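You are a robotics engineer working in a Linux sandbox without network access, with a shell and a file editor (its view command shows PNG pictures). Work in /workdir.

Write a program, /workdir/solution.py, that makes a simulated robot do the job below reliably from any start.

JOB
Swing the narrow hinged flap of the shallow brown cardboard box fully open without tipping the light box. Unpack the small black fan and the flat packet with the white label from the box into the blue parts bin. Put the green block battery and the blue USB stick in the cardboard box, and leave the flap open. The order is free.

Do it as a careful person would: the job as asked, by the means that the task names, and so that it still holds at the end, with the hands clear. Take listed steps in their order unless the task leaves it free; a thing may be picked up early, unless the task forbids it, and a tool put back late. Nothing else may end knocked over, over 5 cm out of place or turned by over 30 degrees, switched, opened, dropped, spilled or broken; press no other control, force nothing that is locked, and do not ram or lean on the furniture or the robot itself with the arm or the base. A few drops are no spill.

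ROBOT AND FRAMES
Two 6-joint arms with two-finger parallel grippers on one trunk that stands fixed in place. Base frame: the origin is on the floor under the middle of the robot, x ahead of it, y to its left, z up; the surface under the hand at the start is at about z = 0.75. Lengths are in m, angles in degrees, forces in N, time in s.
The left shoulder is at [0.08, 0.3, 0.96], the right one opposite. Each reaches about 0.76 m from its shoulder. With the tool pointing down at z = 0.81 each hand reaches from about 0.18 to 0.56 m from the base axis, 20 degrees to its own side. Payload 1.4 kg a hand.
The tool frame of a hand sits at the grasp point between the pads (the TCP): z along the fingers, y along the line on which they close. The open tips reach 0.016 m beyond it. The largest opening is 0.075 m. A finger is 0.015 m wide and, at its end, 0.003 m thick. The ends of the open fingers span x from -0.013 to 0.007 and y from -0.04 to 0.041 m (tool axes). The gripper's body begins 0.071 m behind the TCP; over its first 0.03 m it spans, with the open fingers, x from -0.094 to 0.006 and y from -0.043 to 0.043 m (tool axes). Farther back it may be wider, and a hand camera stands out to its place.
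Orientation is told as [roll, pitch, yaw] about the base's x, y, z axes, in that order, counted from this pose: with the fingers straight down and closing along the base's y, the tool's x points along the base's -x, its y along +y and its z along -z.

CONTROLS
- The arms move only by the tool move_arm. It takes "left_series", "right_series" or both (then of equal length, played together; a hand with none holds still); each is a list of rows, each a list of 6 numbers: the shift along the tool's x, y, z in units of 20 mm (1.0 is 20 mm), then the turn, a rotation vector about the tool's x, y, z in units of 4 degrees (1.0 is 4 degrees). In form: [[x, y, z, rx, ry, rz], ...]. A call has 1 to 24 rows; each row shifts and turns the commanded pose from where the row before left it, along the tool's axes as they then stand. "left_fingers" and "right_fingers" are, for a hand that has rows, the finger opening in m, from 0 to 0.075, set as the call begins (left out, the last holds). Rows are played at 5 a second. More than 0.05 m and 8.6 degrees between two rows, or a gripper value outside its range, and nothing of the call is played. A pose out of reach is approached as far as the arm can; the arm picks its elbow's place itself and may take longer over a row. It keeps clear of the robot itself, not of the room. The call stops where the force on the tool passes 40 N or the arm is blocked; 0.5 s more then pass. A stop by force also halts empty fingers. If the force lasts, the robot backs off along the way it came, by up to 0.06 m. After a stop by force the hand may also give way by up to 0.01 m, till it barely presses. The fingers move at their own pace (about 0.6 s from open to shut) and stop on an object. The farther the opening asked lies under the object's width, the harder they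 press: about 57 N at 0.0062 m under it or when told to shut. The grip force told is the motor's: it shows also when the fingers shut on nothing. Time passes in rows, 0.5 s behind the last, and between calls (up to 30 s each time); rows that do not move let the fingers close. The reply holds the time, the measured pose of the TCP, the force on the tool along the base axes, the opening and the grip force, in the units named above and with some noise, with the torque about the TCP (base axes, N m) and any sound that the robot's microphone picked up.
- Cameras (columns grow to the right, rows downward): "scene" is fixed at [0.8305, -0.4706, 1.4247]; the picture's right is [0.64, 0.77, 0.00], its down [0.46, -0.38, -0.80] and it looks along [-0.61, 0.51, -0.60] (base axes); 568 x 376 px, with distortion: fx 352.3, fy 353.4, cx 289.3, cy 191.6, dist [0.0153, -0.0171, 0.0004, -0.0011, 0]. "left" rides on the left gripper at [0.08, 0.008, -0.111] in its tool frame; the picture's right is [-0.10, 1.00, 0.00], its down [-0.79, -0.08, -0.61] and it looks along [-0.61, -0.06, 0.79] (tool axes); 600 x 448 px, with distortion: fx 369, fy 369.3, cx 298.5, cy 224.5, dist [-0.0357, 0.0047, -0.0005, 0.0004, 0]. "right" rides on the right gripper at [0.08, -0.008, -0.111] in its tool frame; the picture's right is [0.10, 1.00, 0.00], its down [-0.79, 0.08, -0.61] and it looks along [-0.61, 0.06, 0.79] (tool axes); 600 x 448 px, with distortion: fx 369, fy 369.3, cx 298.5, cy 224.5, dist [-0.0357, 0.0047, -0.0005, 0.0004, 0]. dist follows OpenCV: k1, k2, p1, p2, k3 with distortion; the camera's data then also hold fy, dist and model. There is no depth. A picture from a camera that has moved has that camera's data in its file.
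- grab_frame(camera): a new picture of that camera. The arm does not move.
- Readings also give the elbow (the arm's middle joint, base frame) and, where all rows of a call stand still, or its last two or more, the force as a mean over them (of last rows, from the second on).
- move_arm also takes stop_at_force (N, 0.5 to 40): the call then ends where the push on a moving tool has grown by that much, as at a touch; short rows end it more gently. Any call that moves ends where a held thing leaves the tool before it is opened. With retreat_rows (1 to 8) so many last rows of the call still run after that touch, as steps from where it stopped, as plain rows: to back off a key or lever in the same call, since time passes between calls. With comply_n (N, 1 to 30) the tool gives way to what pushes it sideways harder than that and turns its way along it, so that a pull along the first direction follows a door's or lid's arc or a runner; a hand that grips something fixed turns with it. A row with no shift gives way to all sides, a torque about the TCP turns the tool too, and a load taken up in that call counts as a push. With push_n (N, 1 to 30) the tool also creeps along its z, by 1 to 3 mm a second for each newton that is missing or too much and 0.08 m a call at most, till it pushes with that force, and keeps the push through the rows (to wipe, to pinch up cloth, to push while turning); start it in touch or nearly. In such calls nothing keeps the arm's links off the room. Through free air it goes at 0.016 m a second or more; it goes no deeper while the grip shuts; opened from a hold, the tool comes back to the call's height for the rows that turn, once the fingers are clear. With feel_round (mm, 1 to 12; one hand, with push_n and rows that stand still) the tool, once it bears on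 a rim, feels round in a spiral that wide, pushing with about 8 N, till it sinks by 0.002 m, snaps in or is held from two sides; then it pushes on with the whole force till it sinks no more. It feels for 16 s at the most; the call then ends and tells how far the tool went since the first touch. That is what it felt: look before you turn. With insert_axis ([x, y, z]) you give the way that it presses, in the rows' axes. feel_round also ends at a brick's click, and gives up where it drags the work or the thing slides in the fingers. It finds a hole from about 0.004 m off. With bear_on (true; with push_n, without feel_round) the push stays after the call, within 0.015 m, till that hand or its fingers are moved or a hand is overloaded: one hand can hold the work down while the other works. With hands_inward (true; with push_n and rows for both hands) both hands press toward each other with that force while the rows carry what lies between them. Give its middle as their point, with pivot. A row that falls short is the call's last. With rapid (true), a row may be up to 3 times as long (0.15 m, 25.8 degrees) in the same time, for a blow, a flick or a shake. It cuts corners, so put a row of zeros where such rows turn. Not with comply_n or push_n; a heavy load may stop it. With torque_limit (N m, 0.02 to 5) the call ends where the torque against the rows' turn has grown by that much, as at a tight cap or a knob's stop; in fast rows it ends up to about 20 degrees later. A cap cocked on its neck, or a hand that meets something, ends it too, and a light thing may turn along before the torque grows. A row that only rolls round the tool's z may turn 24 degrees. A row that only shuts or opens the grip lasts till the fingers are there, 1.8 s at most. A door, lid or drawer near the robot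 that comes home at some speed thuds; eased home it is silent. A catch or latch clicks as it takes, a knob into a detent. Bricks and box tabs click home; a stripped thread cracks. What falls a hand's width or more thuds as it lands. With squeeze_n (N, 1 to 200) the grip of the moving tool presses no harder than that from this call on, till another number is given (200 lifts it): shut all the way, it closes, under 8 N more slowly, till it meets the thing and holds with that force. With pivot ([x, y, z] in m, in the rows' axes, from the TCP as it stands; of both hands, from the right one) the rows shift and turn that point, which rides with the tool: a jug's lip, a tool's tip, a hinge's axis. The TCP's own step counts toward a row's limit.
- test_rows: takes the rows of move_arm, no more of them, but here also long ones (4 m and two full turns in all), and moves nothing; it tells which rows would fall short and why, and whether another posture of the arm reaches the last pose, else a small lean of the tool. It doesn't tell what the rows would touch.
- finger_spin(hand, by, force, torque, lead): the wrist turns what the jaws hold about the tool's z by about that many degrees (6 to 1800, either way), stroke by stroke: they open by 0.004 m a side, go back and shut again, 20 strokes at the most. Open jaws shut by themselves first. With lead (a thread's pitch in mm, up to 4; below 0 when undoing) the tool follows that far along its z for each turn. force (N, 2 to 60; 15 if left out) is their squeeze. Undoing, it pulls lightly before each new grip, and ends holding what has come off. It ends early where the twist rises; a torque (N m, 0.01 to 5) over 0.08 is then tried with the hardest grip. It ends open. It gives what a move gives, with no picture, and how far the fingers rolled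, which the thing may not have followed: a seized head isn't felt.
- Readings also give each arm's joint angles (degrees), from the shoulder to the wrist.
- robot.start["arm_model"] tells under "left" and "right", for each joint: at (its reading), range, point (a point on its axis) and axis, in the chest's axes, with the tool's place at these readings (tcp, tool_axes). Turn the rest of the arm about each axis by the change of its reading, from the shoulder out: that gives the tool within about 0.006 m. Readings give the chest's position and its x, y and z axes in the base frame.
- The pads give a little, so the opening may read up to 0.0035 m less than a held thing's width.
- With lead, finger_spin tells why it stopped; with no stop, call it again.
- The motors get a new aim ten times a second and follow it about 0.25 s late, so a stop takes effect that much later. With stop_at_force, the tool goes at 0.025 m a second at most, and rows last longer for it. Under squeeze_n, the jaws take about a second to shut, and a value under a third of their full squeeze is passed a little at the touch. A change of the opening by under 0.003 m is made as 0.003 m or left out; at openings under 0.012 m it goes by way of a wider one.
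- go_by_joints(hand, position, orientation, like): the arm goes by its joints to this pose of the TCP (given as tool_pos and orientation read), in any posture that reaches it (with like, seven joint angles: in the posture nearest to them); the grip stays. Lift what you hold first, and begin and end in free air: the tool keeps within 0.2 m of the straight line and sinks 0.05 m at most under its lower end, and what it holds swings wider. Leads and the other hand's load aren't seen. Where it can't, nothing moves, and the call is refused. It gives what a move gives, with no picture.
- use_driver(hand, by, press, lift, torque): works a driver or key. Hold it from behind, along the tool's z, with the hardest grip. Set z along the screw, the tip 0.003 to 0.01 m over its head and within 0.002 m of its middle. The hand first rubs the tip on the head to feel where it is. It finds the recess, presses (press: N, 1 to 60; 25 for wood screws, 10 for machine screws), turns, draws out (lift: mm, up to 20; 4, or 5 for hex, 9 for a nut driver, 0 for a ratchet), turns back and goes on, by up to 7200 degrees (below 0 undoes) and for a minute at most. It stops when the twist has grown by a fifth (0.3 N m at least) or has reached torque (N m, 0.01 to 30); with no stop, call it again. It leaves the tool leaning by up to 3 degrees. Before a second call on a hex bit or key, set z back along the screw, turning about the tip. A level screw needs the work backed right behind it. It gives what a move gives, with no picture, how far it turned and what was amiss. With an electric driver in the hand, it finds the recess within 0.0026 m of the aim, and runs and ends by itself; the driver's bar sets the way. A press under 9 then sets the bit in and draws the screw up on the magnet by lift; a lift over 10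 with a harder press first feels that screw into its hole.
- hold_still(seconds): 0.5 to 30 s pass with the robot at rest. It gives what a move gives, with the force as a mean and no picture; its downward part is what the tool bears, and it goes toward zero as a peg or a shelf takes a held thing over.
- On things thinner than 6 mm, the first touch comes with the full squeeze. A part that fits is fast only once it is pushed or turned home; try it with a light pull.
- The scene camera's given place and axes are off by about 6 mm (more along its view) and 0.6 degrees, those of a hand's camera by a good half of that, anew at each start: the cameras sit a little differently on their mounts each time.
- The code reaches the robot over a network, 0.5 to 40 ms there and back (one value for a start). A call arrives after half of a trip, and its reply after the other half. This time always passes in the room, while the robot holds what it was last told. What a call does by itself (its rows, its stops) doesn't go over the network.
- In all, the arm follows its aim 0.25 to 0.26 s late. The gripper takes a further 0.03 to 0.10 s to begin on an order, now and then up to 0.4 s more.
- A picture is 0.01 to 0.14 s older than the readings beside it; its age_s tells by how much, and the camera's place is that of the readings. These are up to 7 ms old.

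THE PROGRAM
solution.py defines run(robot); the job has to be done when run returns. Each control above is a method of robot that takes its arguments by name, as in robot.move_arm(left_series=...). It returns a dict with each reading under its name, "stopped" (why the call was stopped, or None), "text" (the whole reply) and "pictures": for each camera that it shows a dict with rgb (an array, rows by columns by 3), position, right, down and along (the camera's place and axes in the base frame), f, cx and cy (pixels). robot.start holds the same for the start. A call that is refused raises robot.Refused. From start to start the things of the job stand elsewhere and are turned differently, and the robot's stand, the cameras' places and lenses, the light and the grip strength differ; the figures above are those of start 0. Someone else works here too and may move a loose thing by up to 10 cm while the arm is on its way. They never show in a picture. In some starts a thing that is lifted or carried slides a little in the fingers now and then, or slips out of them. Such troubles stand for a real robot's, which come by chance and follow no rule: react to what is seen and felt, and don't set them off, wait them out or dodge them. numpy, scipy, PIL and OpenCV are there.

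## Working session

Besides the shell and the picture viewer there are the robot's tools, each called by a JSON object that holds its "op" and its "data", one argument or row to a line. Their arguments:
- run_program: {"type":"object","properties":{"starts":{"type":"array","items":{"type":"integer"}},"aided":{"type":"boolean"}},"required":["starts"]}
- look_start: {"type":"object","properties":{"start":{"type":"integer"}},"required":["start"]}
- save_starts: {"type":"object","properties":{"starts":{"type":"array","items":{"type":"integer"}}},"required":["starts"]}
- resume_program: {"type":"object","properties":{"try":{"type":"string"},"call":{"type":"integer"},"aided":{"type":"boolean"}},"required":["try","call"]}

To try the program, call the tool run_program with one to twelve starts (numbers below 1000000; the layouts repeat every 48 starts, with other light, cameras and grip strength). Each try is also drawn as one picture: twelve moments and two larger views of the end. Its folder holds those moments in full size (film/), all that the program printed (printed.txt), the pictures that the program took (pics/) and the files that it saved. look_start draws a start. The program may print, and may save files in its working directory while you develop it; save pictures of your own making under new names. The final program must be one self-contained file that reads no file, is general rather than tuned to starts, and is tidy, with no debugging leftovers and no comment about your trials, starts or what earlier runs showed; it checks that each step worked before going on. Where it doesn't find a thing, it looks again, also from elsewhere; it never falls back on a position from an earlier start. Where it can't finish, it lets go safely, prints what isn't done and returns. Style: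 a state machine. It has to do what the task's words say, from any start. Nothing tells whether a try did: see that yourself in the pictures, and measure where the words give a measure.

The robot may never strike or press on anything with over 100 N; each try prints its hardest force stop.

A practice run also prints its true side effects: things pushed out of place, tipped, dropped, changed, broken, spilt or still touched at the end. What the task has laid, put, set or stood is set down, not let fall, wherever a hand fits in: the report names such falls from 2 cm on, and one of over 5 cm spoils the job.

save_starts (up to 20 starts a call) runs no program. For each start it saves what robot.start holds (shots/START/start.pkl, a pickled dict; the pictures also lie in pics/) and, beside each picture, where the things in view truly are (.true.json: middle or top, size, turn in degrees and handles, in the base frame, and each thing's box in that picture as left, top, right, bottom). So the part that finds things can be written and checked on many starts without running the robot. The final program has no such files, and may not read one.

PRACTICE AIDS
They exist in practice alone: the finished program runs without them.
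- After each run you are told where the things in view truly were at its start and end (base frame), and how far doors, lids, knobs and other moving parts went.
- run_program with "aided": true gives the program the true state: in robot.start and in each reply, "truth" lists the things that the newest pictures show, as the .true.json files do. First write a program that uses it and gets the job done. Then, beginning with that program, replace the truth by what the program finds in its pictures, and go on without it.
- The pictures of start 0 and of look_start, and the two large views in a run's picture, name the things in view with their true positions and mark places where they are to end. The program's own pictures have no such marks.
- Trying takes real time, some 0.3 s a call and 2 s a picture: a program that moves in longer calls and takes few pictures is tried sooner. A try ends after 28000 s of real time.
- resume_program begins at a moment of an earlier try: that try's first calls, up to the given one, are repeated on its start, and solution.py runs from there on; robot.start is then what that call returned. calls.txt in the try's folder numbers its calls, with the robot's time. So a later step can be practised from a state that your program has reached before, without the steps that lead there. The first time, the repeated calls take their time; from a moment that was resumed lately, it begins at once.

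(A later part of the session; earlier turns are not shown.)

```bash
cd /workdir && cat src/a_geometry.py src/b_view.py src/d_finding.py
```

```text
"""Open the box's flap, move the fan and the packet to the bin, and put the battery and the stick in the box.

The hands first look over the bench, to learn where they and the things truly are. The right hand then
swings the flap open. Each item is carried by one hand or, where no hand reaches both ends of its way,
set down on free bench for the other. Every step is checked by sight or feel. Job is the state machine.

Lengths are in metres and angles in radians; places are in the base frame unless told otherwise.
"""
import copy
import itertools
from dataclasses import dataclass, replace

import cv2
import numpy as np
from scipy import ndimage, optimize, sparse
from scipy.sparse.csgraph import connected_components
from scipy.spatial.distance import cdist
from scipy.spatial.transform import Rotation

TABLE = 0.75                    # height of the bench top
OPEN = 0.075                    # largest finger opening
TIP = 0.016                     # the fingertips reach this far beyond the TCP
UP = np.array([0.0, 0.0, 1.0])
DOWN = np.diag([-1.0, 1.0, -1.0])       # tool axes at roll = pitch = yaw = 0
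rad = np.radians


class Trouble(Exception):
    """A step did not work out; the state machine decides what follows."""


# ---------------------------------------------------------------- geometry

def turn(vector):
    """Rotation matrices of one or many rotation vectors."""
    vector = np.asarray(vector, float)
    return Rotation.from_rotvec(vector.reshape(-1, 3)).as_matrix().reshape(vector.shape + (3,))


def spin(yaw):
    """Rotation matrices about the vertical."""
    return turn(np.multiply.outer(yaw, UP))


def rotvec(matrix):
    return Rotation.from_matrix(matrix).as_rotvec()


def apply(matrix, vector):
    """Matrix times vector, over any leading axes."""
    return (matrix @ np.asarray(vector, float)[..., None])[..., 0]


def norm(vector):
    return np.linalg.norm(vector, axis=-1)


def combinations(*axes):
    """All combinations of the values, one in a row."""
    return np.stack(np.meshgrid(*axes, indexing="ij"), -1).reshape(-1, len(axes)).astype(float)


CUBE = combinations([-0.5, 0.5], [-0.5, 0.5], [-0.5, 0.5])


@dataclass
class Block:
    """A cuboid: its middle, its axes (as columns) and its edge lengths."""
    centre: np.ndarray
    axes: np.ndarray
    size: np.ndarray

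    @classmethod
    def upright(cls, xy, yaw, size, foot=TABLE):
        return cls(np.array([xy[0], xy[1], foot + size[2] / 2]), spin(yaw), np.array(size, float))

    @property
    def yaw(self):
        return np.arctan2(self.axes[1, 0], self.axes[0, 0])

    @property
    def foot(self):
        return self.centre[2] - self.size[2] / 2

    def world(self, local):
        return np.asarray(local, float) @ self.axes.T + self.centre

    def local(self, world):
        return (np.asarray(world, float) - self.centre) @ self.axes

    def corners(self):
        return self.world(CUBE * self.size)

    def part(self, centre, size, axes=np.eye(3)):
        """A block given in this block's own frame."""
        return Block(self.world(centre), self.axes @ axes, np.array(size, float))

    def grown(self, by):
        return replace(self, size=self.size + 2 * np.asarray(by))

    def distance(self, points):
        """Distance of points from the surface, negative inside."""
        beyond = np.abs(self.local(points)) - self.size / 2
        return norm(np.maximum(beyond, 0)) + np.minimum(beyond.max(-1), 0)

    def covers(self, points, margin=0.0):
        """Whether points lie over the block's footprint."""
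        return (np.abs(self.local(points)[..., :2]) <= self.size[:2] / 2 + margin).all(-1)


class Arm:
    """Kinematics of one arm, with the corrections that calibration finds.

    Angles: heading, shoulder, elbow, wrist pitch, wrist side, roll.
    """

    def __init__(self, name, model, chest):
        self.name = name
        real = [0, 1, 3, 4, 5, 6]
        point = np.array(model["point"])[real] + chest
        axis = np.array(model["axis"])[real]
        wrist = point[5] + axis[5] * ((point[4] - point[5]) @ axis[5])
        upper, fore = point[2] - point[1], point[3] - point[2]
        self.base = np.array([point[0, 0], point[0, 1], point[1, 2]])
        self.lengths = [norm(point[1] - self.base), norm(upper), norm(fore), norm(wrist - point[3])]
        self.wrist = np.array(model["tool_axes"]) @ (wrist - model["tcp"] - chest)
        bend = rad(model["at"][3]) - np.arccos(upper @ fore / norm(upper) / norm(fore))
        side = np.sign(axis[0, 2])
        span = rad(np.array(model["range"])[real]) - np.array([0, 0, bend, -bend, np.pi / 2, 0])[:, None]
        self.low, self.high = np.sort(span * np.array([side, 1, 1, 1, -side, side])[:, None]).T.copy()
        self.low[2] = rad(12)           # stay off the stretched elbow
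        self.zero = np.zeros(6)         # true angles less the read ones
        self.shift = np.zeros(3)        # true place of the shoulder less the nominal one
        self.mount = None               # camera position and axes in the tool frame

    def chain(self, angles):
        """TCP, tool axes and the joints' places (shoulder, elbow, two of the wrist), uncorrected."""
        heading, shoulder, elbow, pitch, side, roll = np.moveaxis(angles, -1, 0)[..., None]
        ahead = np.concatenate([np.cos(heading), np.sin(heading), 0 * heading], -1)
        joints, place = [], self.base
        slopes = [np.pi / 2, shoulder, shoulder + elbow, shoulder + elbow + pitch]
        for length, slope in zip(self.lengths, slopes):
            link = np.sin(slope) * ahead + np.cos(slope) * UP
            place = place + length * link
            joints.append(place)
        z = np.cos(side) * link + np.sin(side) * np.cross(UP, ahead)
        x = np.cos(slopes[3]) * ahead - np.sin(slopes[3]) * UP
        x = np.cos(roll) * x + np.sin(roll) * np.cross(z, x)
        axes = np.stack([x, np.cross(z, x), z], -1)
        return place - axes @ self.wrist, axes, np.stack(joints, -2)

    def solve(self, position, axes):
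        """Inverse of chain; NaN where the pose is too far."""
        offset, upper, fore, hand = self.lengths
        wrist = position + axes @ self.wrist - self.base
        heading = np.arctan2(wrist[..., 1], wrist[..., 0])
        ahead = np.stack([np.cos(heading), np.sin(heading), 0 * heading], -1)
        x, z = np.broadcast_arrays(axes[..., 0], axes[..., 2], ahead)[:2]
        slope = np.arctan2((z * ahead).sum(-1), z[..., 2]) % (2 * np.pi)
        side = np.arcsin(np.clip((z * np.cross(UP, ahead)).sum(-1), -1, 1))
        out = norm(wrist[..., :2]) - offset - hand * np.sin(slope)
        rise = wrist[..., 2] - hand * np.cos(slope)
        cosine = (out ** 2 + rise ** 2 - upper ** 2 - fore ** 2) / (2 * upper * fore)
        elbow = np.arccos(np.where(np.abs(cosine) <= 1, cosine, np.nan))
        shoulder = np.arctan2(out, rise) - np.arctan2(fore * np.sin(elbow), upper + fore * np.cos(elbow))
        level = np.cos(slope)[..., None] * ahead - np.sin(slope)[..., None] * UP
        roll = np.arctan2((x * np.cross(z, level)).sum(-1), (x * level).sum(-1))
        return np.stack([heading, shoulder, elbow, slope - shoulder - elbow, side, roll], -1)

    def pose(self, angles):
        """True TCP and tool axes at these read angles."""
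        position, axes, _ = self.chain(angles + self.zero)
        return position + self.shift, axes

    def angles(self, position, axes):
        """Read angles at which the tool truly has this pose."""
        return self.solve(position - self.shift, axes) - self.zero

    def slack(self, angles):
        """How far the joints stay from their ends; negative when out of reach."""
        return np.nan_to_num(np.minimum(angles - self.low, self.high - angles).min(-1), nan=-1.0)

    def camera(self, angles):
        position, axes = self.pose(angles)
        return position + axes @ self.mount[0], axes @ self.mount[1]


def finger_outline(opening, side):
    """Corners of one finger in the tool frame."""
    corners = np.array([[0.006, 0.0, TIP], [0.006, 0.003, TIP], [-0.006, 0.0, TIP], [-0.006, 0.003, TIP],
                        [0.006, 0.0, -0.066], [0.006, 0.025, -0.066], [0.006, 0.025, -0.052],
                        [-0.094, 0.0, -0.066], [-0.094, 0.025, -0.066], [-0.094, 0.0, -0.052]])
    return (corners + [0, opening / 2, 0]) * [1, side, 1]


# ---------------------------------------------------------------- pictures

class View:
    """An undistorted picture and the pose of its camera."""

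    def __init__(self, picture, camera, angles=None, opening=OPEN):
        self.camera, self.angles, self.opening = camera, angles, opening
        self.lens = np.array([[picture["f"], 0, picture["cx"]],
                              [0, picture.get("fy", picture["f"]), picture["cy"]], [0, 0, 1]], float)
        raw = np.ascontiguousarray(picture["rgb"], np.uint8)
        self.shape = raw.shape[:2]
        maps = cv2.initUndistortRectifyMap(self.lens, np.array(picture.get("dist", np.zeros(5)), float), None,
                                           self.lens, self.shape[::-1], cv2.CV_32FC1)
        self.rgb = cv2.remap(raw, *maps, cv2.INTER_CUBIC, borderMode=cv2.BORDER_REPLICATE)
        self.position = np.array(picture["position"], float)
        self.axes = turn(rotvec(np.array([picture[key] for key in ("right", "down", "along")]).T))
        self.told = self.position, self.axes
        self.usable = np.pad(np.ones(np.array(self.shape) - 6, bool), 3)
        self.log = np.log(cv2.GaussianBlur(self.rgb.astype(np.float32), (0, 0), 0.7) + 6)
        self.bench = None               # the bench's colour in this camera, as logarithms
        self.features, self.maps = None, {}

    def project(self, points):
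        seen = (np.asarray(points, float) - self.position) @ self.axes @ self.lens.T
        return seen[..., :2] / np.maximum(seen[..., 2:], 1e-3)

    def ground(self, pixels, height):
        """Where the rays of these pixels meet a level plane."""
        pixels = np.asarray(pixels, float)
        rays = np.concatenate([pixels, np.ones_like(pixels[..., :1])], -1) @ (self.axes @ np.linalg.inv(self.lens)).T
        return self.position + rays * (height - self.position[2]) / np.minimum(rays[..., 2:], -1e-3)

    def silhouette(self, points, margin=0):
        """The pixels that the convex hull of these points covers."""
        points = np.linspace(points[:, None], points, 20).reshape(-1, 3)
        points = points[(points - self.position) @ self.axes[:, 2] > 0.01]
        mask = np.zeros(self.shape, np.uint8)
        if len(points):
            hull = cv2.convexHull(np.round(self.project(points) * 4).astype(np.int32))
            cv2.fillConvexPoly(mask, hull, 1, cv2.LINE_8, 2)
            if margin:
                cv2.polylines(mask, [hull], True, 1, 2 * margin, cv2.LINE_8, 2)
        return mask > 0

    def without(self, block):
        """A copy of the view, in which what this block covers is left out."""
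        view = copy.copy(self)
        view.usable, view.maps = self.usable & ~self.silhouette(block.corners()), {}
        return view

    def hide_gripper(self, position, axes, held):
        plate = Block(np.array([-0.044, 0, -0.077]), np.eye(3), np.array([0.1, self.opening + 0.05, 0.026]))
        parts = [finger_outline(self.opening, -1), finger_outline(self.opening, 1), plate.corners()]
        for part in parts + ([held.grown(0.004).corners()] if held else []):
            self.usable &= ~self.silhouette(position + part @ axes.T, 10)


class Grid:
    """A level raster on which pictures are seen from straight above."""

    def __init__(self, low, high, step):
        self.low, self.step = np.array(low[:2], float), step
        self.size = tuple(int(n) for n in np.ceil((np.array(high[:2]) - self.low) / step) + 1)

    def warp(self, view, image, height):
        plane = np.array([[self.step, 0, self.low[0]], [0, self.step, self.low[1]], [0, 0, height]])
        plane[:, 2] -= view.position
        return cv2.warpPerspective(image, view.lens @ view.axes.T @ plane, self.size,
                                   flags=cv2.INTER_LINEAR | cv2.WARP_INVERSE_MAP)

    def world(self, pixels, height):
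        xy = self.low + np.asarray(pixels, float) * self.step
        return np.concatenate([xy, np.full_like(xy[..., :1], height)], -1)

    def pixel(self, points):
        return (np.asarray(points)[..., :2] - self.low) / self.step

    def points(self, height):
        return self.world(np.stack(np.meshgrid(*map(np.arange, self.size)), -1), height)


def lookup(image, pixels, outside=0.0):
    """Interpolated values of an image at (column, row) places."""
    return ndimage.map_coordinates(image, [pixels[..., 1], pixels[..., 0]], order=1, cval=outside, output=np.float32)


def disc(radius):
    return cv2.getStructuringElement(cv2.MORPH_ELLIPSE, (2 * radius + 1,) * 2)


def woody(view):
    """Pixels with the hue of wood or cardboard."""
    red, green, blue = cv2.split(np.log(cv2.GaussianBlur(view.rgb, (0, 0), 1.0) + np.float32(4)))
    return (red - blue > 0.25) & (red - blue < 1.2) & (red - green > 0.05) & (green - blue > 0.1) & (red > 4.4)


# ---------------------------------------------------------------- finding things

BOX_SIZE = (0.21, 0.155, 0.03)          # x runs along the hinge, y from the hinge to the opposite wall
BIN_SIZE = (0.235, 0.148, 0.125)
FLOOR = 0.004                           # thickness of either one's bottom
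HINGE = np.array([0.0, -0.079, 0.014])  # in the box's frame
FLAP_SHUT, FLAP_OPEN = rad(13), rad(203)
FLAP_ENDS = np.array([[-0.095, 0.032], [0.105, 0.052]])     # place along the hinge, and width there
HUB = 0.0118                            # radius of the fan's label
BENCH = np.array([[0.1, -0.65], [0.75, 0.6]])               # where things are searched for

# What each item looks like: its colour, and its body's size in each way that it can rest.
ITEMS = {"fan": ("dark", [(0.06, 0.06, 0.025), (0.06, 0.025, 0.06)]),
         "packet": ("white", [(0.055, 0.045, 0.012)]),
         "battery": ("green", [(0.026, 0.018, 0.045), (0.045, 0.026, 0.018), (0.045, 0.018, 0.026)]),
         "stick": ("blue", [(0.044, 0.018, 0.009), (0.044, 0.009, 0.018)])}


def ramp(value, middle, width):
    return np.clip(0.5 + (value - middle) / width, 0, 1)


def colour_map(view, colour):
    """How surely each pixel has this colour, judged against the bench's own."""
    if not view.maps:
        red, green, blue = cv2.split(view.log - view.bench)
        light, bluish, greenish = (red + green + blue) / 3, blue - red, green - (red + blue) / 2
        view.maps = {
            "blue": ramp(bluish, 0.74, 0.16),
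            "green": ramp(greenish, 0.11, 0.08) * ramp(bluish, 0.75, -0.1) * ramp(light, -1.7, 0.2),
            "dark": ramp(light, -0.8, -0.3) * ramp(bluish, 0.85, -0.2) * ramp(bluish, 0.0, 0.2),
            "white": ramp(light, -0.2, 0.2) * ramp(bluish, 0.24, 0.16) * ramp(bluish, 0.8, -0.1),
            "wood": (ramp(bluish, 0.17, -0.1) * ramp(bluish, -0.55, 0.1) * ramp(np.abs(greenish), 0.09, -0.04)
                     * ramp(light, -1.2, 0.2))}
    return view.maps[colour]


def blobs(view, colour, length):
    """The colour's patches, filled in, less those too long for a thing of this length."""
    if (colour, length) not in view.maps:
        scale = view.lens[0, 0] / (view.position[2] - TABLE)
        found = colour_map(view, colour) * view.usable
        found = cv2.morphologyEx(found, cv2.MORPH_CLOSE, disc(max(1, round(0.0015 * scale))))
        if colour == "dark":                        # dark things run into shadows and cables
            gaps, _ = ndimage.label(found < 0.5)
            found[(np.bincount(gaps.ravel()) < (0.035 * scale) ** 2)[gaps] & (gaps > 0)] = 1
        else:
            solid = np.zeros(view.shape, np.uint8)
            for outline in cv2.findContours(np.uint8(found > 0.4), cv2.RETR_EXTERNAL, cv2.CHAIN_APPROX_SIMPLE)[0]:
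                spread = cv2.minAreaRect(view.ground(outline[:, 0], TABLE + 0.03)[:, :2].astype(np.float32))[1]
                if length > 0.1 or max(spread) < length + 0.045:
                    cv2.fillConvexPoly(solid, cv2.convexHull(outline), 1)
            found = np.maximum(found * cv2.dilate(solid, disc(1)), cv2.erode(solid, disc(1)))
        view.maps[colour, length] = found
    return view.maps[colour, length]


def visible(view, grid, height, screens):
    """Where the view shows this level plane, given upright blocks that stand in the way."""
    seen = grid.warp(view, view.usable.astype(np.uint8), height)
    seen[(grid.points(height) - view.position) @ view.axes[:, 2] < 0.02] = 0
    for block in screens:
        corners = block.corners()
        if corners[:, 2].max() > height:
            rise = np.clip(corners[:, 2:], height, view.position[2] - 0.02) - view.position[2]
            shadow = grid.pixel(view.position + (corners - view.position) * (height - view.position[2]) / rise)
            cv2.fillConvexPoly(seen, cv2.convexHull(np.round(shadow).astype(np.int32)), 0)
    return seen > 0


def merged(views, maps, known):
    """One map from those of several views, the near ones counting most; zero where nothing is seen."""
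    weights = np.array([(view.position[2] - TABLE) ** -2 for view in views], np.float32)[:, None, None]
    return (weights * np.multiply(maps, known)).sum(0) / np.maximum((weights * known).sum(0), weights.min())


def footprint(views, grid, colour, length, heights, screens):
    """1 where both the foot and the top of an upright thing would fall on its colour; -1 on bare ground."""
    maps, known = [], []
    for view in views:
        thing = blobs(view, colour, length)
        bare = sum(colour_map(view, other) for other in ("wood", "blue", "white") if other != colour)
        seen = np.array([visible(view, grid, height, screens) for height in heights])
        thing, bare = (seen * [grid.warp(view, image, height) for height in heights]
                       for image in (thing, np.minimum(bare, 1 - thing)))
        maps.append(thing.min(0) - bare.max(0))
        known.append(seen.all(0) | (maps[-1] < -0.5))
    return merged(views, maps, known)


def best_match(grid, layers, reach, yaws, near, within):
    """The score, place and yaw at which patterns fit their maps best; if asked, within reach of a place.

    A layer is a function that gives the map on a grid, and one that gives the pattern at level points.
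    """
    half = np.ceil(reach / grid.step) * grid.step
    points = Grid([-half, -half], [half - 1e-9, half - 1e-9], grid.step).points(0.0)
    maps = [evidence(grid).astype(np.float32) for evidence, _ in layers]
    away = 0.0 if near is None else norm(grid.points(0.0)[..., :2] - near[:2])
    far = np.float32(0.04 * np.tanh(away / 0.02) + (away > within))
    best = -np.inf, None, None
    for yaw in yaws:
        kernels = np.array([pattern(points @ spin(yaw), grid.step) for _, pattern in layers], np.float32)
        scores = sum(cv2.filter2D(image, -1, kernel, borderType=cv2.BORDER_CONSTANT)
                     for image, kernel in zip(maps, kernels / np.abs(kernels).sum()))
        _, score, _, pixel = cv2.minMaxLoc(scores - far)
        if score > best[0]:
            best = score, grid.world(pixel, TABLE)[:2], yaw
    return best


def search(layers, reach, steps, turns, near, within):
    """Match coarsely over the bench, or about a place, and then finely."""
    area = BENCH if near is None else near[:2] + np.array([[-1], [1]]) * (reach + within)
    spacing = min(rad(12), 3 * steps[0] / reach)
    _, place, yaw = best_match(Grid(*area, steps[0]), layers, reach, np.arange(*turns, spacing), near, within)
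    grid = Grid(place - reach - 3 * steps[0], place + reach + 3 * steps[0], steps[1])
    return best_match(grid, layers, reach, yaw + np.linspace(-1.2, 1.2, 13) * spacing, near, within)


def patch(points, size, step):
    """One inside a rectangle about the origin, zero outside it."""
    return ramp(np.abs(points[..., :2]), np.array(size[:2]) / 2, -step).prod(-1)


def hub_layer(views, height, screens):
    """The round white label amid the fan's dark blades."""
    def evidence(grid):
        maps = [grid.warp(view, colour_map(view, "white") - colour_map(view, "dark"), height) for view in views]
        return merged(views, maps, [visible(view, grid, height, screens) for view in views])

    def pattern(points, step):
        label, blades = (ramp(norm(points), radius, -step) for radius in (HUB, 1.5 * HUB))
        return label / label.sum() - (blades - label) / (blades - label).sum()

    return evidence, pattern


def find_upright(views, colour, size, foot, screens, near=None, within=0.12, hub=False):
    """The best place for an upright cuboid of this colour, and a score of up to 1."""
    ring, reach = 0.005 + 0.04 * size[0], norm(np.array(size[:2])) / 2 + 0.015
    heights = [foot + size[2]] if colour == "white" else [foot, foot + size[2]]     # only the label is white

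    def pattern(points, step):
        body = patch(points, size, step)
        around = patch(points, np.add(size, 2 * ring), step) - body
        return body / body.sum() - around / around.sum()

    layers = [(lambda grid: footprint(views, grid, colour, max(size), heights, screens), pattern)]
    if hub:
        layers.append(hub_layer(views, heights[-1], screens))
    steps = (0.005, 0.001) if size[0] > 0.1 else (0.002, 0.0005)
    score, place, yaw = search(layers, reach, steps, (0, np.pi), near, within)
    return Block.upright(place, yaw, size, foot), score


def relief(views, grid, height):
    """From -1 to 1: how much brighter than its surroundings each spot of cardboard or wood is."""
    maps, known = [], []
    for view in views:
        wood = (grid.warp(view, colour_map(view, "wood"), height) > 0.5) & visible(view, grid, height, [])
        light = grid.warp(view, view.log.mean(2), height)
        around, weight = (cv2.GaussianBlur(image, (0, 0), 0.005 / grid.step)
                          for image in (light * wood, wood.astype(np.float32)))
        maps.append(np.tanh((light - around / np.maximum(weight, 0.01)) / 0.06))
        known.append(wood)
    return merged(views, maps, known)


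def edge(points, start, end, step):
    """A pattern that is bright to the right of a line, and dark to its left."""
    run = np.subtract(end, start)
    along = (points[..., :2] - np.add(start, end) / 2) @ run / norm(run)
    across = (points[..., :2] - start) @ [run[1], -run[0]] / norm(run)
    width = 0.0015 + step / 2
    return (np.abs(along) < norm(run) / 2) * across / width * np.exp(-(across / width) ** 2 / 2)


def flap_edge(angle):
    """The ends of the flap's free edge in the box's frame."""
    return HINGE + np.c_[FLAP_ENDS[:, 0], np.outer(FLAP_ENDS[:, 1], [np.cos(angle), np.sin(angle)])]


def edge_layer(views, height, corners):
    return (lambda grid: relief(views, grid, height),
            lambda points, step: sum(edge(points, start, end, step) for start, end in zip(corners, corners[1:])))


def find_box(views, near=None, within=0.12, yaw=None):
    """The box, by the bright rim around its shaded inside, and a score of up to 1.

    The shut flap's edge tells its sides apart; given a rough yaw, the flap is left out.
    """
    rim = [(0.1005, -0.03), (0.1005, 0.0745), (-0.1005, 0.0745), (-0.1005, -0.06)]
    layers = [edge_layer(views, TABLE + BOX_SIZE[2], rim)]
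    if yaw is None:
        ends = flap_edge(FLAP_SHUT)
        layers.append(edge_layer(views, TABLE + BOX_SIZE[2] / 2 + ends[:, 2].mean(), ends[:, :2]))
    turns = (0, 2 * np.pi) if yaw is None else (yaw - rad(40), yaw + rad(40))
    score, place, yaw = search(layers, 0.135, (0.002, 0.001), turns, near, within)
    return Block.upright(place, yaw, BOX_SIZE), score


def flap_fits(view, box, angles):
    """For each angle of the flap, how much of its free edge shows as a step in the picture's brightness."""
    ends = box.world([flap_edge(angle) for angle in angles])
    line = view.project(np.linspace(ends[:, 0], ends[:, 1], 44, axis=1)[:, 3:-3])
    across = (line[:, -1] - line[:, 0])[:, ::-1] * [1, -1]
    across = (across / norm(across)[:, None])[:, None]
    light = view.log.mean(2)
    seen = lookup(view.usable, line) > 0.5
    fits = []
    for shift in (-2, -1, 0, 1, 2):
        far, near, near_too, far_too = (lookup(light, line + (shift + side) * across) for side in (-4.5, -1.5, 1.5, 4.5))
        step = near_too - near - (near - far + far_too - near_too) / 2       # soft shadows don't count
        fits.append(np.abs((np.tanh(step / 0.05) * seen).sum(1)) / np.maximum(seen.sum(1), 20) - 0.03 * abs(shift))
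    return np.max(fits, 0)


def flap_angle(views, box, trust):
    """The flap's angle that the views agree on. Lying open, its edge is faint, so that angle gets some trust."""
    angles = np.arange(FLAP_SHUT, FLAP_OPEN + 0.01, rad(5))
    fits = []
    for view in views:
        _, across, above = box.local(view.position) - HINGE
        edge_on = np.abs(angles - np.arctan2(above, across)) < rad(22)      # the edge then merges with the rim
        fits.append(np.where(edge_on, 0.7, flap_fits(view, box, angles)))
    return angles[np.argmax(np.min(fits, 0) + trust * (angles > FLAP_OPEN - rad(12)))]
```

```bash
cd /workdir && cat src/e_hands.py src/f_bench.py
```

```text
# ---------------------------------------------------------------- the hands

ROBOT = [Block(np.array([0.05, 0.0, 0.825]), np.eye(3), np.array([0.22, 0.86, 0.05])),      # the shoulder beam
         Block(np.array([0.06, 0.3, 0.92]), np.eye(3), np.array([0.1, 0.1, 0.16])),
         Block(np.array([0.06, -0.3, 0.92]), np.eye(3), np.array([0.1, 0.1, 0.16]))]
LAG = rad(np.array([0.2, 0.62, 0.35, 0.2, 0.28, 0.28]))     # friction holds a moving joint this far back


def gripper_spheres(opening):
    """Points on the gripper in the tool frame, each with a radius."""
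    rise, across, outer, side = combinations(np.linspace(0, 1, 8), [0, 0.33, 0.67, 1], [0, 1], [-1, 1]).T
    fingers = np.c_[0.006 - across * (0.012 + 0.088 * rise), side * (opening / 2 + outer * (0.003 + 0.022 * rise)),
                    TIP - 0.07 * rise, 0 * rise][(outer == 1) | (across % 1 == 0)]
    plate = combinations([-0.084, -0.044, -0.004], [-0.036, 0, 0.036], [-0.078], [0.012])
    camera = combinations([0.075, 0.095], [-0.018, 0, 0.018], [-0.11, -0.13], [0.006])
    body = [[-0.044, 0, -0.11, 0.032], [-0.044, 0, -0.14, 0.032], [-0.08, 0, -0.105, 0.022],
            [0.01, 0, -0.12, 0.012], [0.04, 0, -0.12, 0.012]]
    return np.vstack([fingers, plate, camera, body])


def surface_points(block):
    return block.world(combinations(*[np.linspace(-0.5, 0.5, 4)] * 2, [-0.5, 0.5]) * block.size)


class Hand(Arm):
    """One arm with its gripper. All angles are as the motors read them."""

    def __init__(self, robot, name):
        super().__init__(name, robot.start["arm_model"][name], np.array(robot.start["chest position"]))
        self.robot = robot
        self.way = np.zeros(6)          # the sense in which each joint moved last
        self.held = None                # the held item's block, in the tool frame
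        self.heading = rad(30 if name == "left" else 0)         # the way it points while it waits
        position, axes = self.read(robot.start)
        self.aim = self.now             # where the motors have been told to bring it
        view = View(robot.start["pictures"][name], name)
        self.mount = self.told_mount = axes.T @ (view.position - position), axes.T @ view.axes

    def read(self, reply):
        position = np.array(reply[f"{self.name}_tool_pos"])
        axes = Rotation.from_euler("xyz", reply[f"{self.name}_orientation"], degrees=True).as_matrix() @ DOWN
        self.now = self.solve(position, axes)
        self.width = reply[f"{self.name}_grip_width"]
        return position, axes

    @property
    def shut(self):
        """Whether the fingers have met, with nothing between them."""
        return self.width < 0.002

    def picture(self):
        view = View(self.robot.grab_frame(camera=self.name)["pictures"][self.name], self.name, opening=self.width)
        axes = view.axes @ self.told_mount[1].T
        view.angles = self.solve(view.position - axes @ self.told_mount[0], axes)
        view.position, view.axes = self.camera(view.angles)
        view.hide_gripper(*self.pose(view.angles), self.held)
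        return view

    def play(self, path, **options):
        """Send one call through these angles, leading each joint by its lag; tells why it ended early, if so."""
        commands = [self.aim + LAG * self.way]
        for before, angles in zip([self.aim, *path], path):
            self.way = np.where(np.abs(angles - before) > rad(0.04), np.sign(angles - before), self.way)
            commands.append(angles + LAG * self.way)
        positions, axes, _ = self.chain(np.array(commands))
        back = axes[:-1].transpose(0, 2, 1)
        rows = np.c_[apply(back, np.diff(positions, axis=0)) / 0.02, rotvec(back @ axes[1:]) / rad(4)]
        reply = self.robot.move_arm(**{f"{self.name}_series": rows.tolist()}, **options)
        self.read(reply)
        stopped = reply["stopped"] or next((key for key in reply if "out of reach" in key), None)
        self.aim = self.now if stopped else path[-1]
        self.way *= not reply["stopped"]
        return stopped

    def anchor(self, share=0.55):
        """In free air: let the next move make up for the last one's miss, of which about half is lasting sag."""
        self.aim = self.aim + share * (self.now - self.aim)

    def follow(self, path, step=0.04, **options):
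        """Move along angles, easing in and out, with rows of at most this length (one, or one a waypoint)."""
        path = np.vstack([self.aim, path])
        at = np.linspace(0, len(path) - 1, 6 * len(path) - 5)
        path = np.array([np.interp(at, np.arange(len(path)), joint) for joint in path.T]).T
        positions, axes, _ = self.chain(path)
        step = np.repeat(step, 6) if np.ndim(step) else step
        turned = np.maximum(norm(rotvec(axes[:-1].transpose(0, 2, 1) @ axes[1:])), np.abs(np.diff(path.T)).max(0) / 2)
        effort = np.r_[0, np.cumsum(np.maximum(norm(np.diff(positions, axis=0)) / step,
                                               turned / np.minimum(rad(7), 8 * step)) + 1e-9)]
        calls = int(effort[-1] // 20) + 1
        rows = np.arange(max(6, int(effort[-1] / calls) + 5))
        speeds = np.minimum(np.minimum((rows + 1) / 2, (rows[::-1] + 0.5) / 5), 1)      # a sudden halt overshoots
        for call in range(calls):
            marks = effort[-1] * (call + np.cumsum(speeds) / speeds.sum()) / calls
            stopped = self.play(np.array([np.interp(marks, effort, joint) for joint in path.T]).T, **options)
            if stopped:
                return stopped
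        return None

    def miss(self, angles):
        return norm(self.pose(angles)[0] - self.pose(self.now)[0])

    def above(self, angles):
        return self.pose(self.now)[0][2] - self.pose(angles)[0][2]

    def fingers(self, opening, **options):
        self.play([self.aim] * 2, **{f"{self.name}_fingers": float(opening)}, **options)

    def spheres(self, angles, opening, held=None):
        """Middles and radii of spheres that stand for the arm, for each row of angles."""
        position, axes, joints = self.chain(angles + self.zero)
        tool = gripper_spheres(opening)
        if held is not None:
            tool = np.vstack([tool, np.pad(surface_points(held), [(0, 0), (0, 1)])])
        elbow, pitch, wrist = joints[:, 1], joints[:, 2], joints[:, 3]
        link = (wrist - pitch) / self.lengths[3]
        motor = wrist + 0.04 * np.cross(np.cross(UP, wrist - self.base) / norm((wrist - self.base)[:, None, :2]), -link)
        arm = np.stack([motor, wrist, (wrist + pitch) / 2, *np.linspace(pitch, elbow, 6)], 1)
        middles = np.concatenate([position[:, None] + tool[:, :3] @ axes.transpose(0, 2, 1), arm], 1)
        return middles + self.shift, np.r_[tool[:, 3], [0.04] * arm.shape[1]]

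    def gaps(self, angles, blocks, opening, held=None, floor=-np.inf):
        """For each row of angles, the least distance from the blocks, the robot's body and a level floor."""
        middles, radii = self.spheres(angles, opening, held)
        gap = middles[..., 2] - floor
        for block in blocks + ROBOT:
            if (block.distance(middles[:, ::8]) < 0.16).any():
                gap = np.minimum(gap, block.distance(middles))
        if any((block.distance(middles[:, ::8]) < 0.06).any() for block in ROBOT):
            as_read = self.spheres(angles - self.zero, opening)[0] - self.shift       # the robot guards by these
            own = np.min([block.distance(as_read[:, :100]) for block in ROBOT], 0)
            gap[:, :100] = np.minimum(gap[:, :100], own - 0.003)
        return np.minimum((gap - radii).min(-1), 0.06)

    def rest(self):
        """The angles at which the hand waits, clear of the other."""
        axes = spin(self.heading)
        return self.angles(self.base + axes @ [0.25, 0, 0], axes @ DOWN)

    def blocks(self, angles, margin=0.025):
        """The arm at these angles, as an obstacle to the other."""
        position, axes, joints = self.chain(angles + self.zero)
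        blocks = [Block(position + axes @ [0, 0, -0.09], axes, np.array([0.21, 0.13, 0.22]))]
        for start, end in zip(joints, joints[1:]):
            along, across = (end - start) / norm(end - start), spin(angles[0])[:, 1]
            blocks.append(Block((start + end) / 2, np.c_[along, across, np.cross(along, across)],
                                np.array([norm(end - start) + 0.08, 0.09, 0.12])))
        return [block.grown(margin) for block in blocks]

    def leaning(self, positions, axes):
        """Angles for these poses, each leaned away from the shoulder as little as its reach needs."""
        across = np.cross(positions - self.base, UP)
        leans = turn((across / norm(across)[..., None])[..., None, :] * rad(np.arange(0, 41, 4))[:, None])
        options = self.angles(positions[..., None, :], leans @ axes[..., None, :, :])
        first = (self.slack(options) > rad(3)).argmax(-1)
        return np.take_along_axis(options, first[..., None, None], -2)[..., 0, :]


# ---------------------------------------------------------------- what stands on the bench

GOALS = {"fan": "bin", "packet": "bin", "battery": "box", "stick": "box"}
WALLS = {"box": (0.007, 0.0075), "bin": (0.011, 0.007)}         # thickness at the ends and at the sides
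SURE = {"box": 0.25, "bin": 0.35, "fan": 0.5, "packet": 0.5, "battery": 0.5, "stick": 0.45}      # least scores
MOVED = 0.015                   # less than this may be the error of a view


def padded(name, block):
    """An item with what sticks out of its coloured body: the plug, at either end, or the terminals."""
    extra = {"stick": 0.014, "battery": 0.003}.get(name, 0.0)
    return block.grown(extra * (block.size == block.size.max()))


class Bench:
    """Where the things are, as last seen."""

    def __init__(self):
        self.things = {}
        self.lost = {}                  # where things were last, that are no longer there
        self.flap = FLAP_SHUT
        self.backdrop = []
        self.grid = Grid(*BENCH, 0.003)
        self.bare = np.zeros(self.grid.size[::-1], np.float32)      # 1 bare wood, -1 cluttered, 0 not seen

    def mark_backdrop(self):
        """Keep-out space behind the flap, which the upright computer and its leads take."""
        computer = self.things["box"].part([-0.0675, -0.271, 0.154], [0.405, 0.104, 0.34], spin(rad(17)))
        self.backdrop = [computer, computer.part([0.22, 0, -0.065], [0.04, 0.1, 0.21])]

    def walls(self, name):
        block, (end, side) = self.things[name], WALLS[name]
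        length, width, height = block.size
        return ([block.part([sign * (length - end) / 2, 0, 0], [end, width, height]) for sign in (-1, 1)]
                + [block.part([0, sign * (width - side) / 2, 0], [length, side, height]) for sign in (-1, 1)])

    def flap_shut(self):
        return self.flap < FLAP_OPEN - rad(15)

    def flap_block(self):
        axes, width = turn([self.flap, 0, 0]), FLAP_ENDS[:, 1].max()
        return self.things["box"].part(HINGE + axes[:, 1] * width / 2, [BOX_SIZE[0], width, 0.003], axes)

    def obstacles(self, *but):
        blocks = list(self.backdrop)
        for name, block in self.things.items():
            if name not in but:
                blocks += self.walls(name) if name in WALLS else [padded(name, block)]
        if "box" in self.things and not {"box", "flap"} & set(but):
            blocks.append(self.flap_block())
        return blocks

    def container(self, point):
        """The name of the container that stands under a point, or None."""
        return next((name for name in WALLS if name in self.things and self.things[name].covers(point)), None)

    def floor(self, point):
        return TABLE + FLOOR * bool(self.container(point))

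    def stowed(self, name):
        """Whether an item lies wholly in its container."""
        item, container = self.things.get(name), self.things.get(GOALS[name])
        return bool(item and container and container.covers(item.corners(), 0.002).all())

    def screens(self, name):
        """What may hide a thing in a picture."""
        blocks = self.obstacles(name, *[other for other in ITEMS if name in WALLS])
        return blocks + ROBOT

    def search(self, name, views, last, within=0.115):
        """The best fit of a thing in the views, near its last place or anywhere, and its score."""
        screens, near = self.screens(name), last and last.centre
        if name == "box":
            return find_box(views, near, within, last and last.yaw)
        if name == "bin":
            return find_upright(views, "blue", BIN_SIZE, TABLE, screens, near, within)
        colour, sizes = ITEMS[name]
        if colour == "blue" and "bin" in self.things:       # in a picture it would run into the bin
            views = [view.without(self.things["bin"].grown(0.004)) for view in views]
        foot = self.floor(near) if last else TABLE
        looks = [(sizes[0], True)] * (name == "fan") + [(size, False) for size in sizes]
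        fits = [find_upright(views, colour, size, foot, screens, near, within, hub) for size, hub in looks]
        usual = tuple(last.size) if last else sizes[0]
        best = int(np.argmax([score + 0.1 * (size == usual) + 0.08 * hub for (_, score), (size, hub) in zip(fits, looks)]))
        place, (size, hub) = fits[best][0].centre, looks[best]
        if self.floor(place) != foot:
            return find_upright(views, colour, size, self.floor(place), screens, place, 0.008, hub)
        return fits[best]

    def search_box(self, view):
        """The box in one view, where nothing is known yet. It is easiest to find around the packet."""
        packet, score = self.search("packet", [view], None)
        fit = find_box([view], packet.centre, 0.08) if score > SURE["packet"] else (None, 0.0)
        return fit if fit[1] > 0.25 else max(fit, find_box([view]), key=lambda one: one[1])

    def refit(self, name, views):
        """Search from the last place, where a move has to fit clearly better than staying put."""
        last = self.things.get(name)
        block, score = self.search(name, views, last)
        if last and norm(block.centre - last.centre) > MOVED:
            stay = self.search(name, views, last, 0.01)
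            lead = 0.03 if name == "bin" else 0.15      # so large a patch fits nearly as well a little aside
            if score < max(stay[1] + lead, SURE[name] + 0.1):
                return stay
        return block, score

    def locate(self, name, views, anywhere=False, doubt=0.0):
        """Update a thing's place from the views, and tell whether it was seen."""
        block, score = self.refit(name, views)
        if score < SURE[name] - doubt and name in self.things and anywhere:
            block, score = self.search(name, views, None)
        if score >= SURE[name] - doubt:
            self.things[name] = block
        return score >= SURE[name] - doubt

    def notice_move(self, name, views):
        """Update a thing's place only if it is clearly no longer there, and tell whether so."""
        block, score = self.refit(name, views)
        moved = score > SURE[name] and norm(block.centre - self.things[name].centre) > MOVED
        if moved:
            self.things[name] = block
        return moved

    def locate_covered_fan(self, views):
        """Under the shut flap only the fan's place along the hinge shows; take it to reach back to the wall."""
        box, size = self.things["box"], ITEMS["fan"][1][0]
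        fan, score = find_upright(views, "dark", size, TABLE + FLOOR, self.walls("box"), box.centre, 0.06)
        if score > 0.25:
            place = box.world([box.local(fan.centre)[0], HINGE[1] + WALLS["box"][1] + size[1] / 2, 0])
            self.things["fan"] = Block.upright(place, box.yaw, size, TABLE + FLOOR)

    def slide_box(self, place):
        """Note that the box has been slid to this place, with all that is in it."""
        box = self.things["box"]
        for name, block in self.things.items():
            if box.covers(block.centre):
                self.things[name] = place.part(box.local(block.centre), block.size, box.axes.T @ block.axes)

    def lose(self, name):
        if name in self.things:
            self.lost[name] = self.things.pop(name).centre

    def note_clutter(self, view):
        seen = visible(view, self.grid, TABLE, [block.grown(0.006) for block in self.obstacles() + ROBOT])
        seen &= norm(self.grid.points(TABLE) - view.position) < 1.5 * (view.position[2] - TABLE)
        self.bare[seen] = 2 * self.grid.warp(view, colour_map(view, "wood"), TABLE)[seen] - 1

    def room(self, points, unseen_counts):
        """Level distance of points from clutter."""
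        free = ndimage.median_filter(self.bare, 3) > (0.2 if unseen_counts else -0.2)
        return lookup(ndimage.distance_transform_edt(free) * self.grid.step, self.grid.pixel(points))
```

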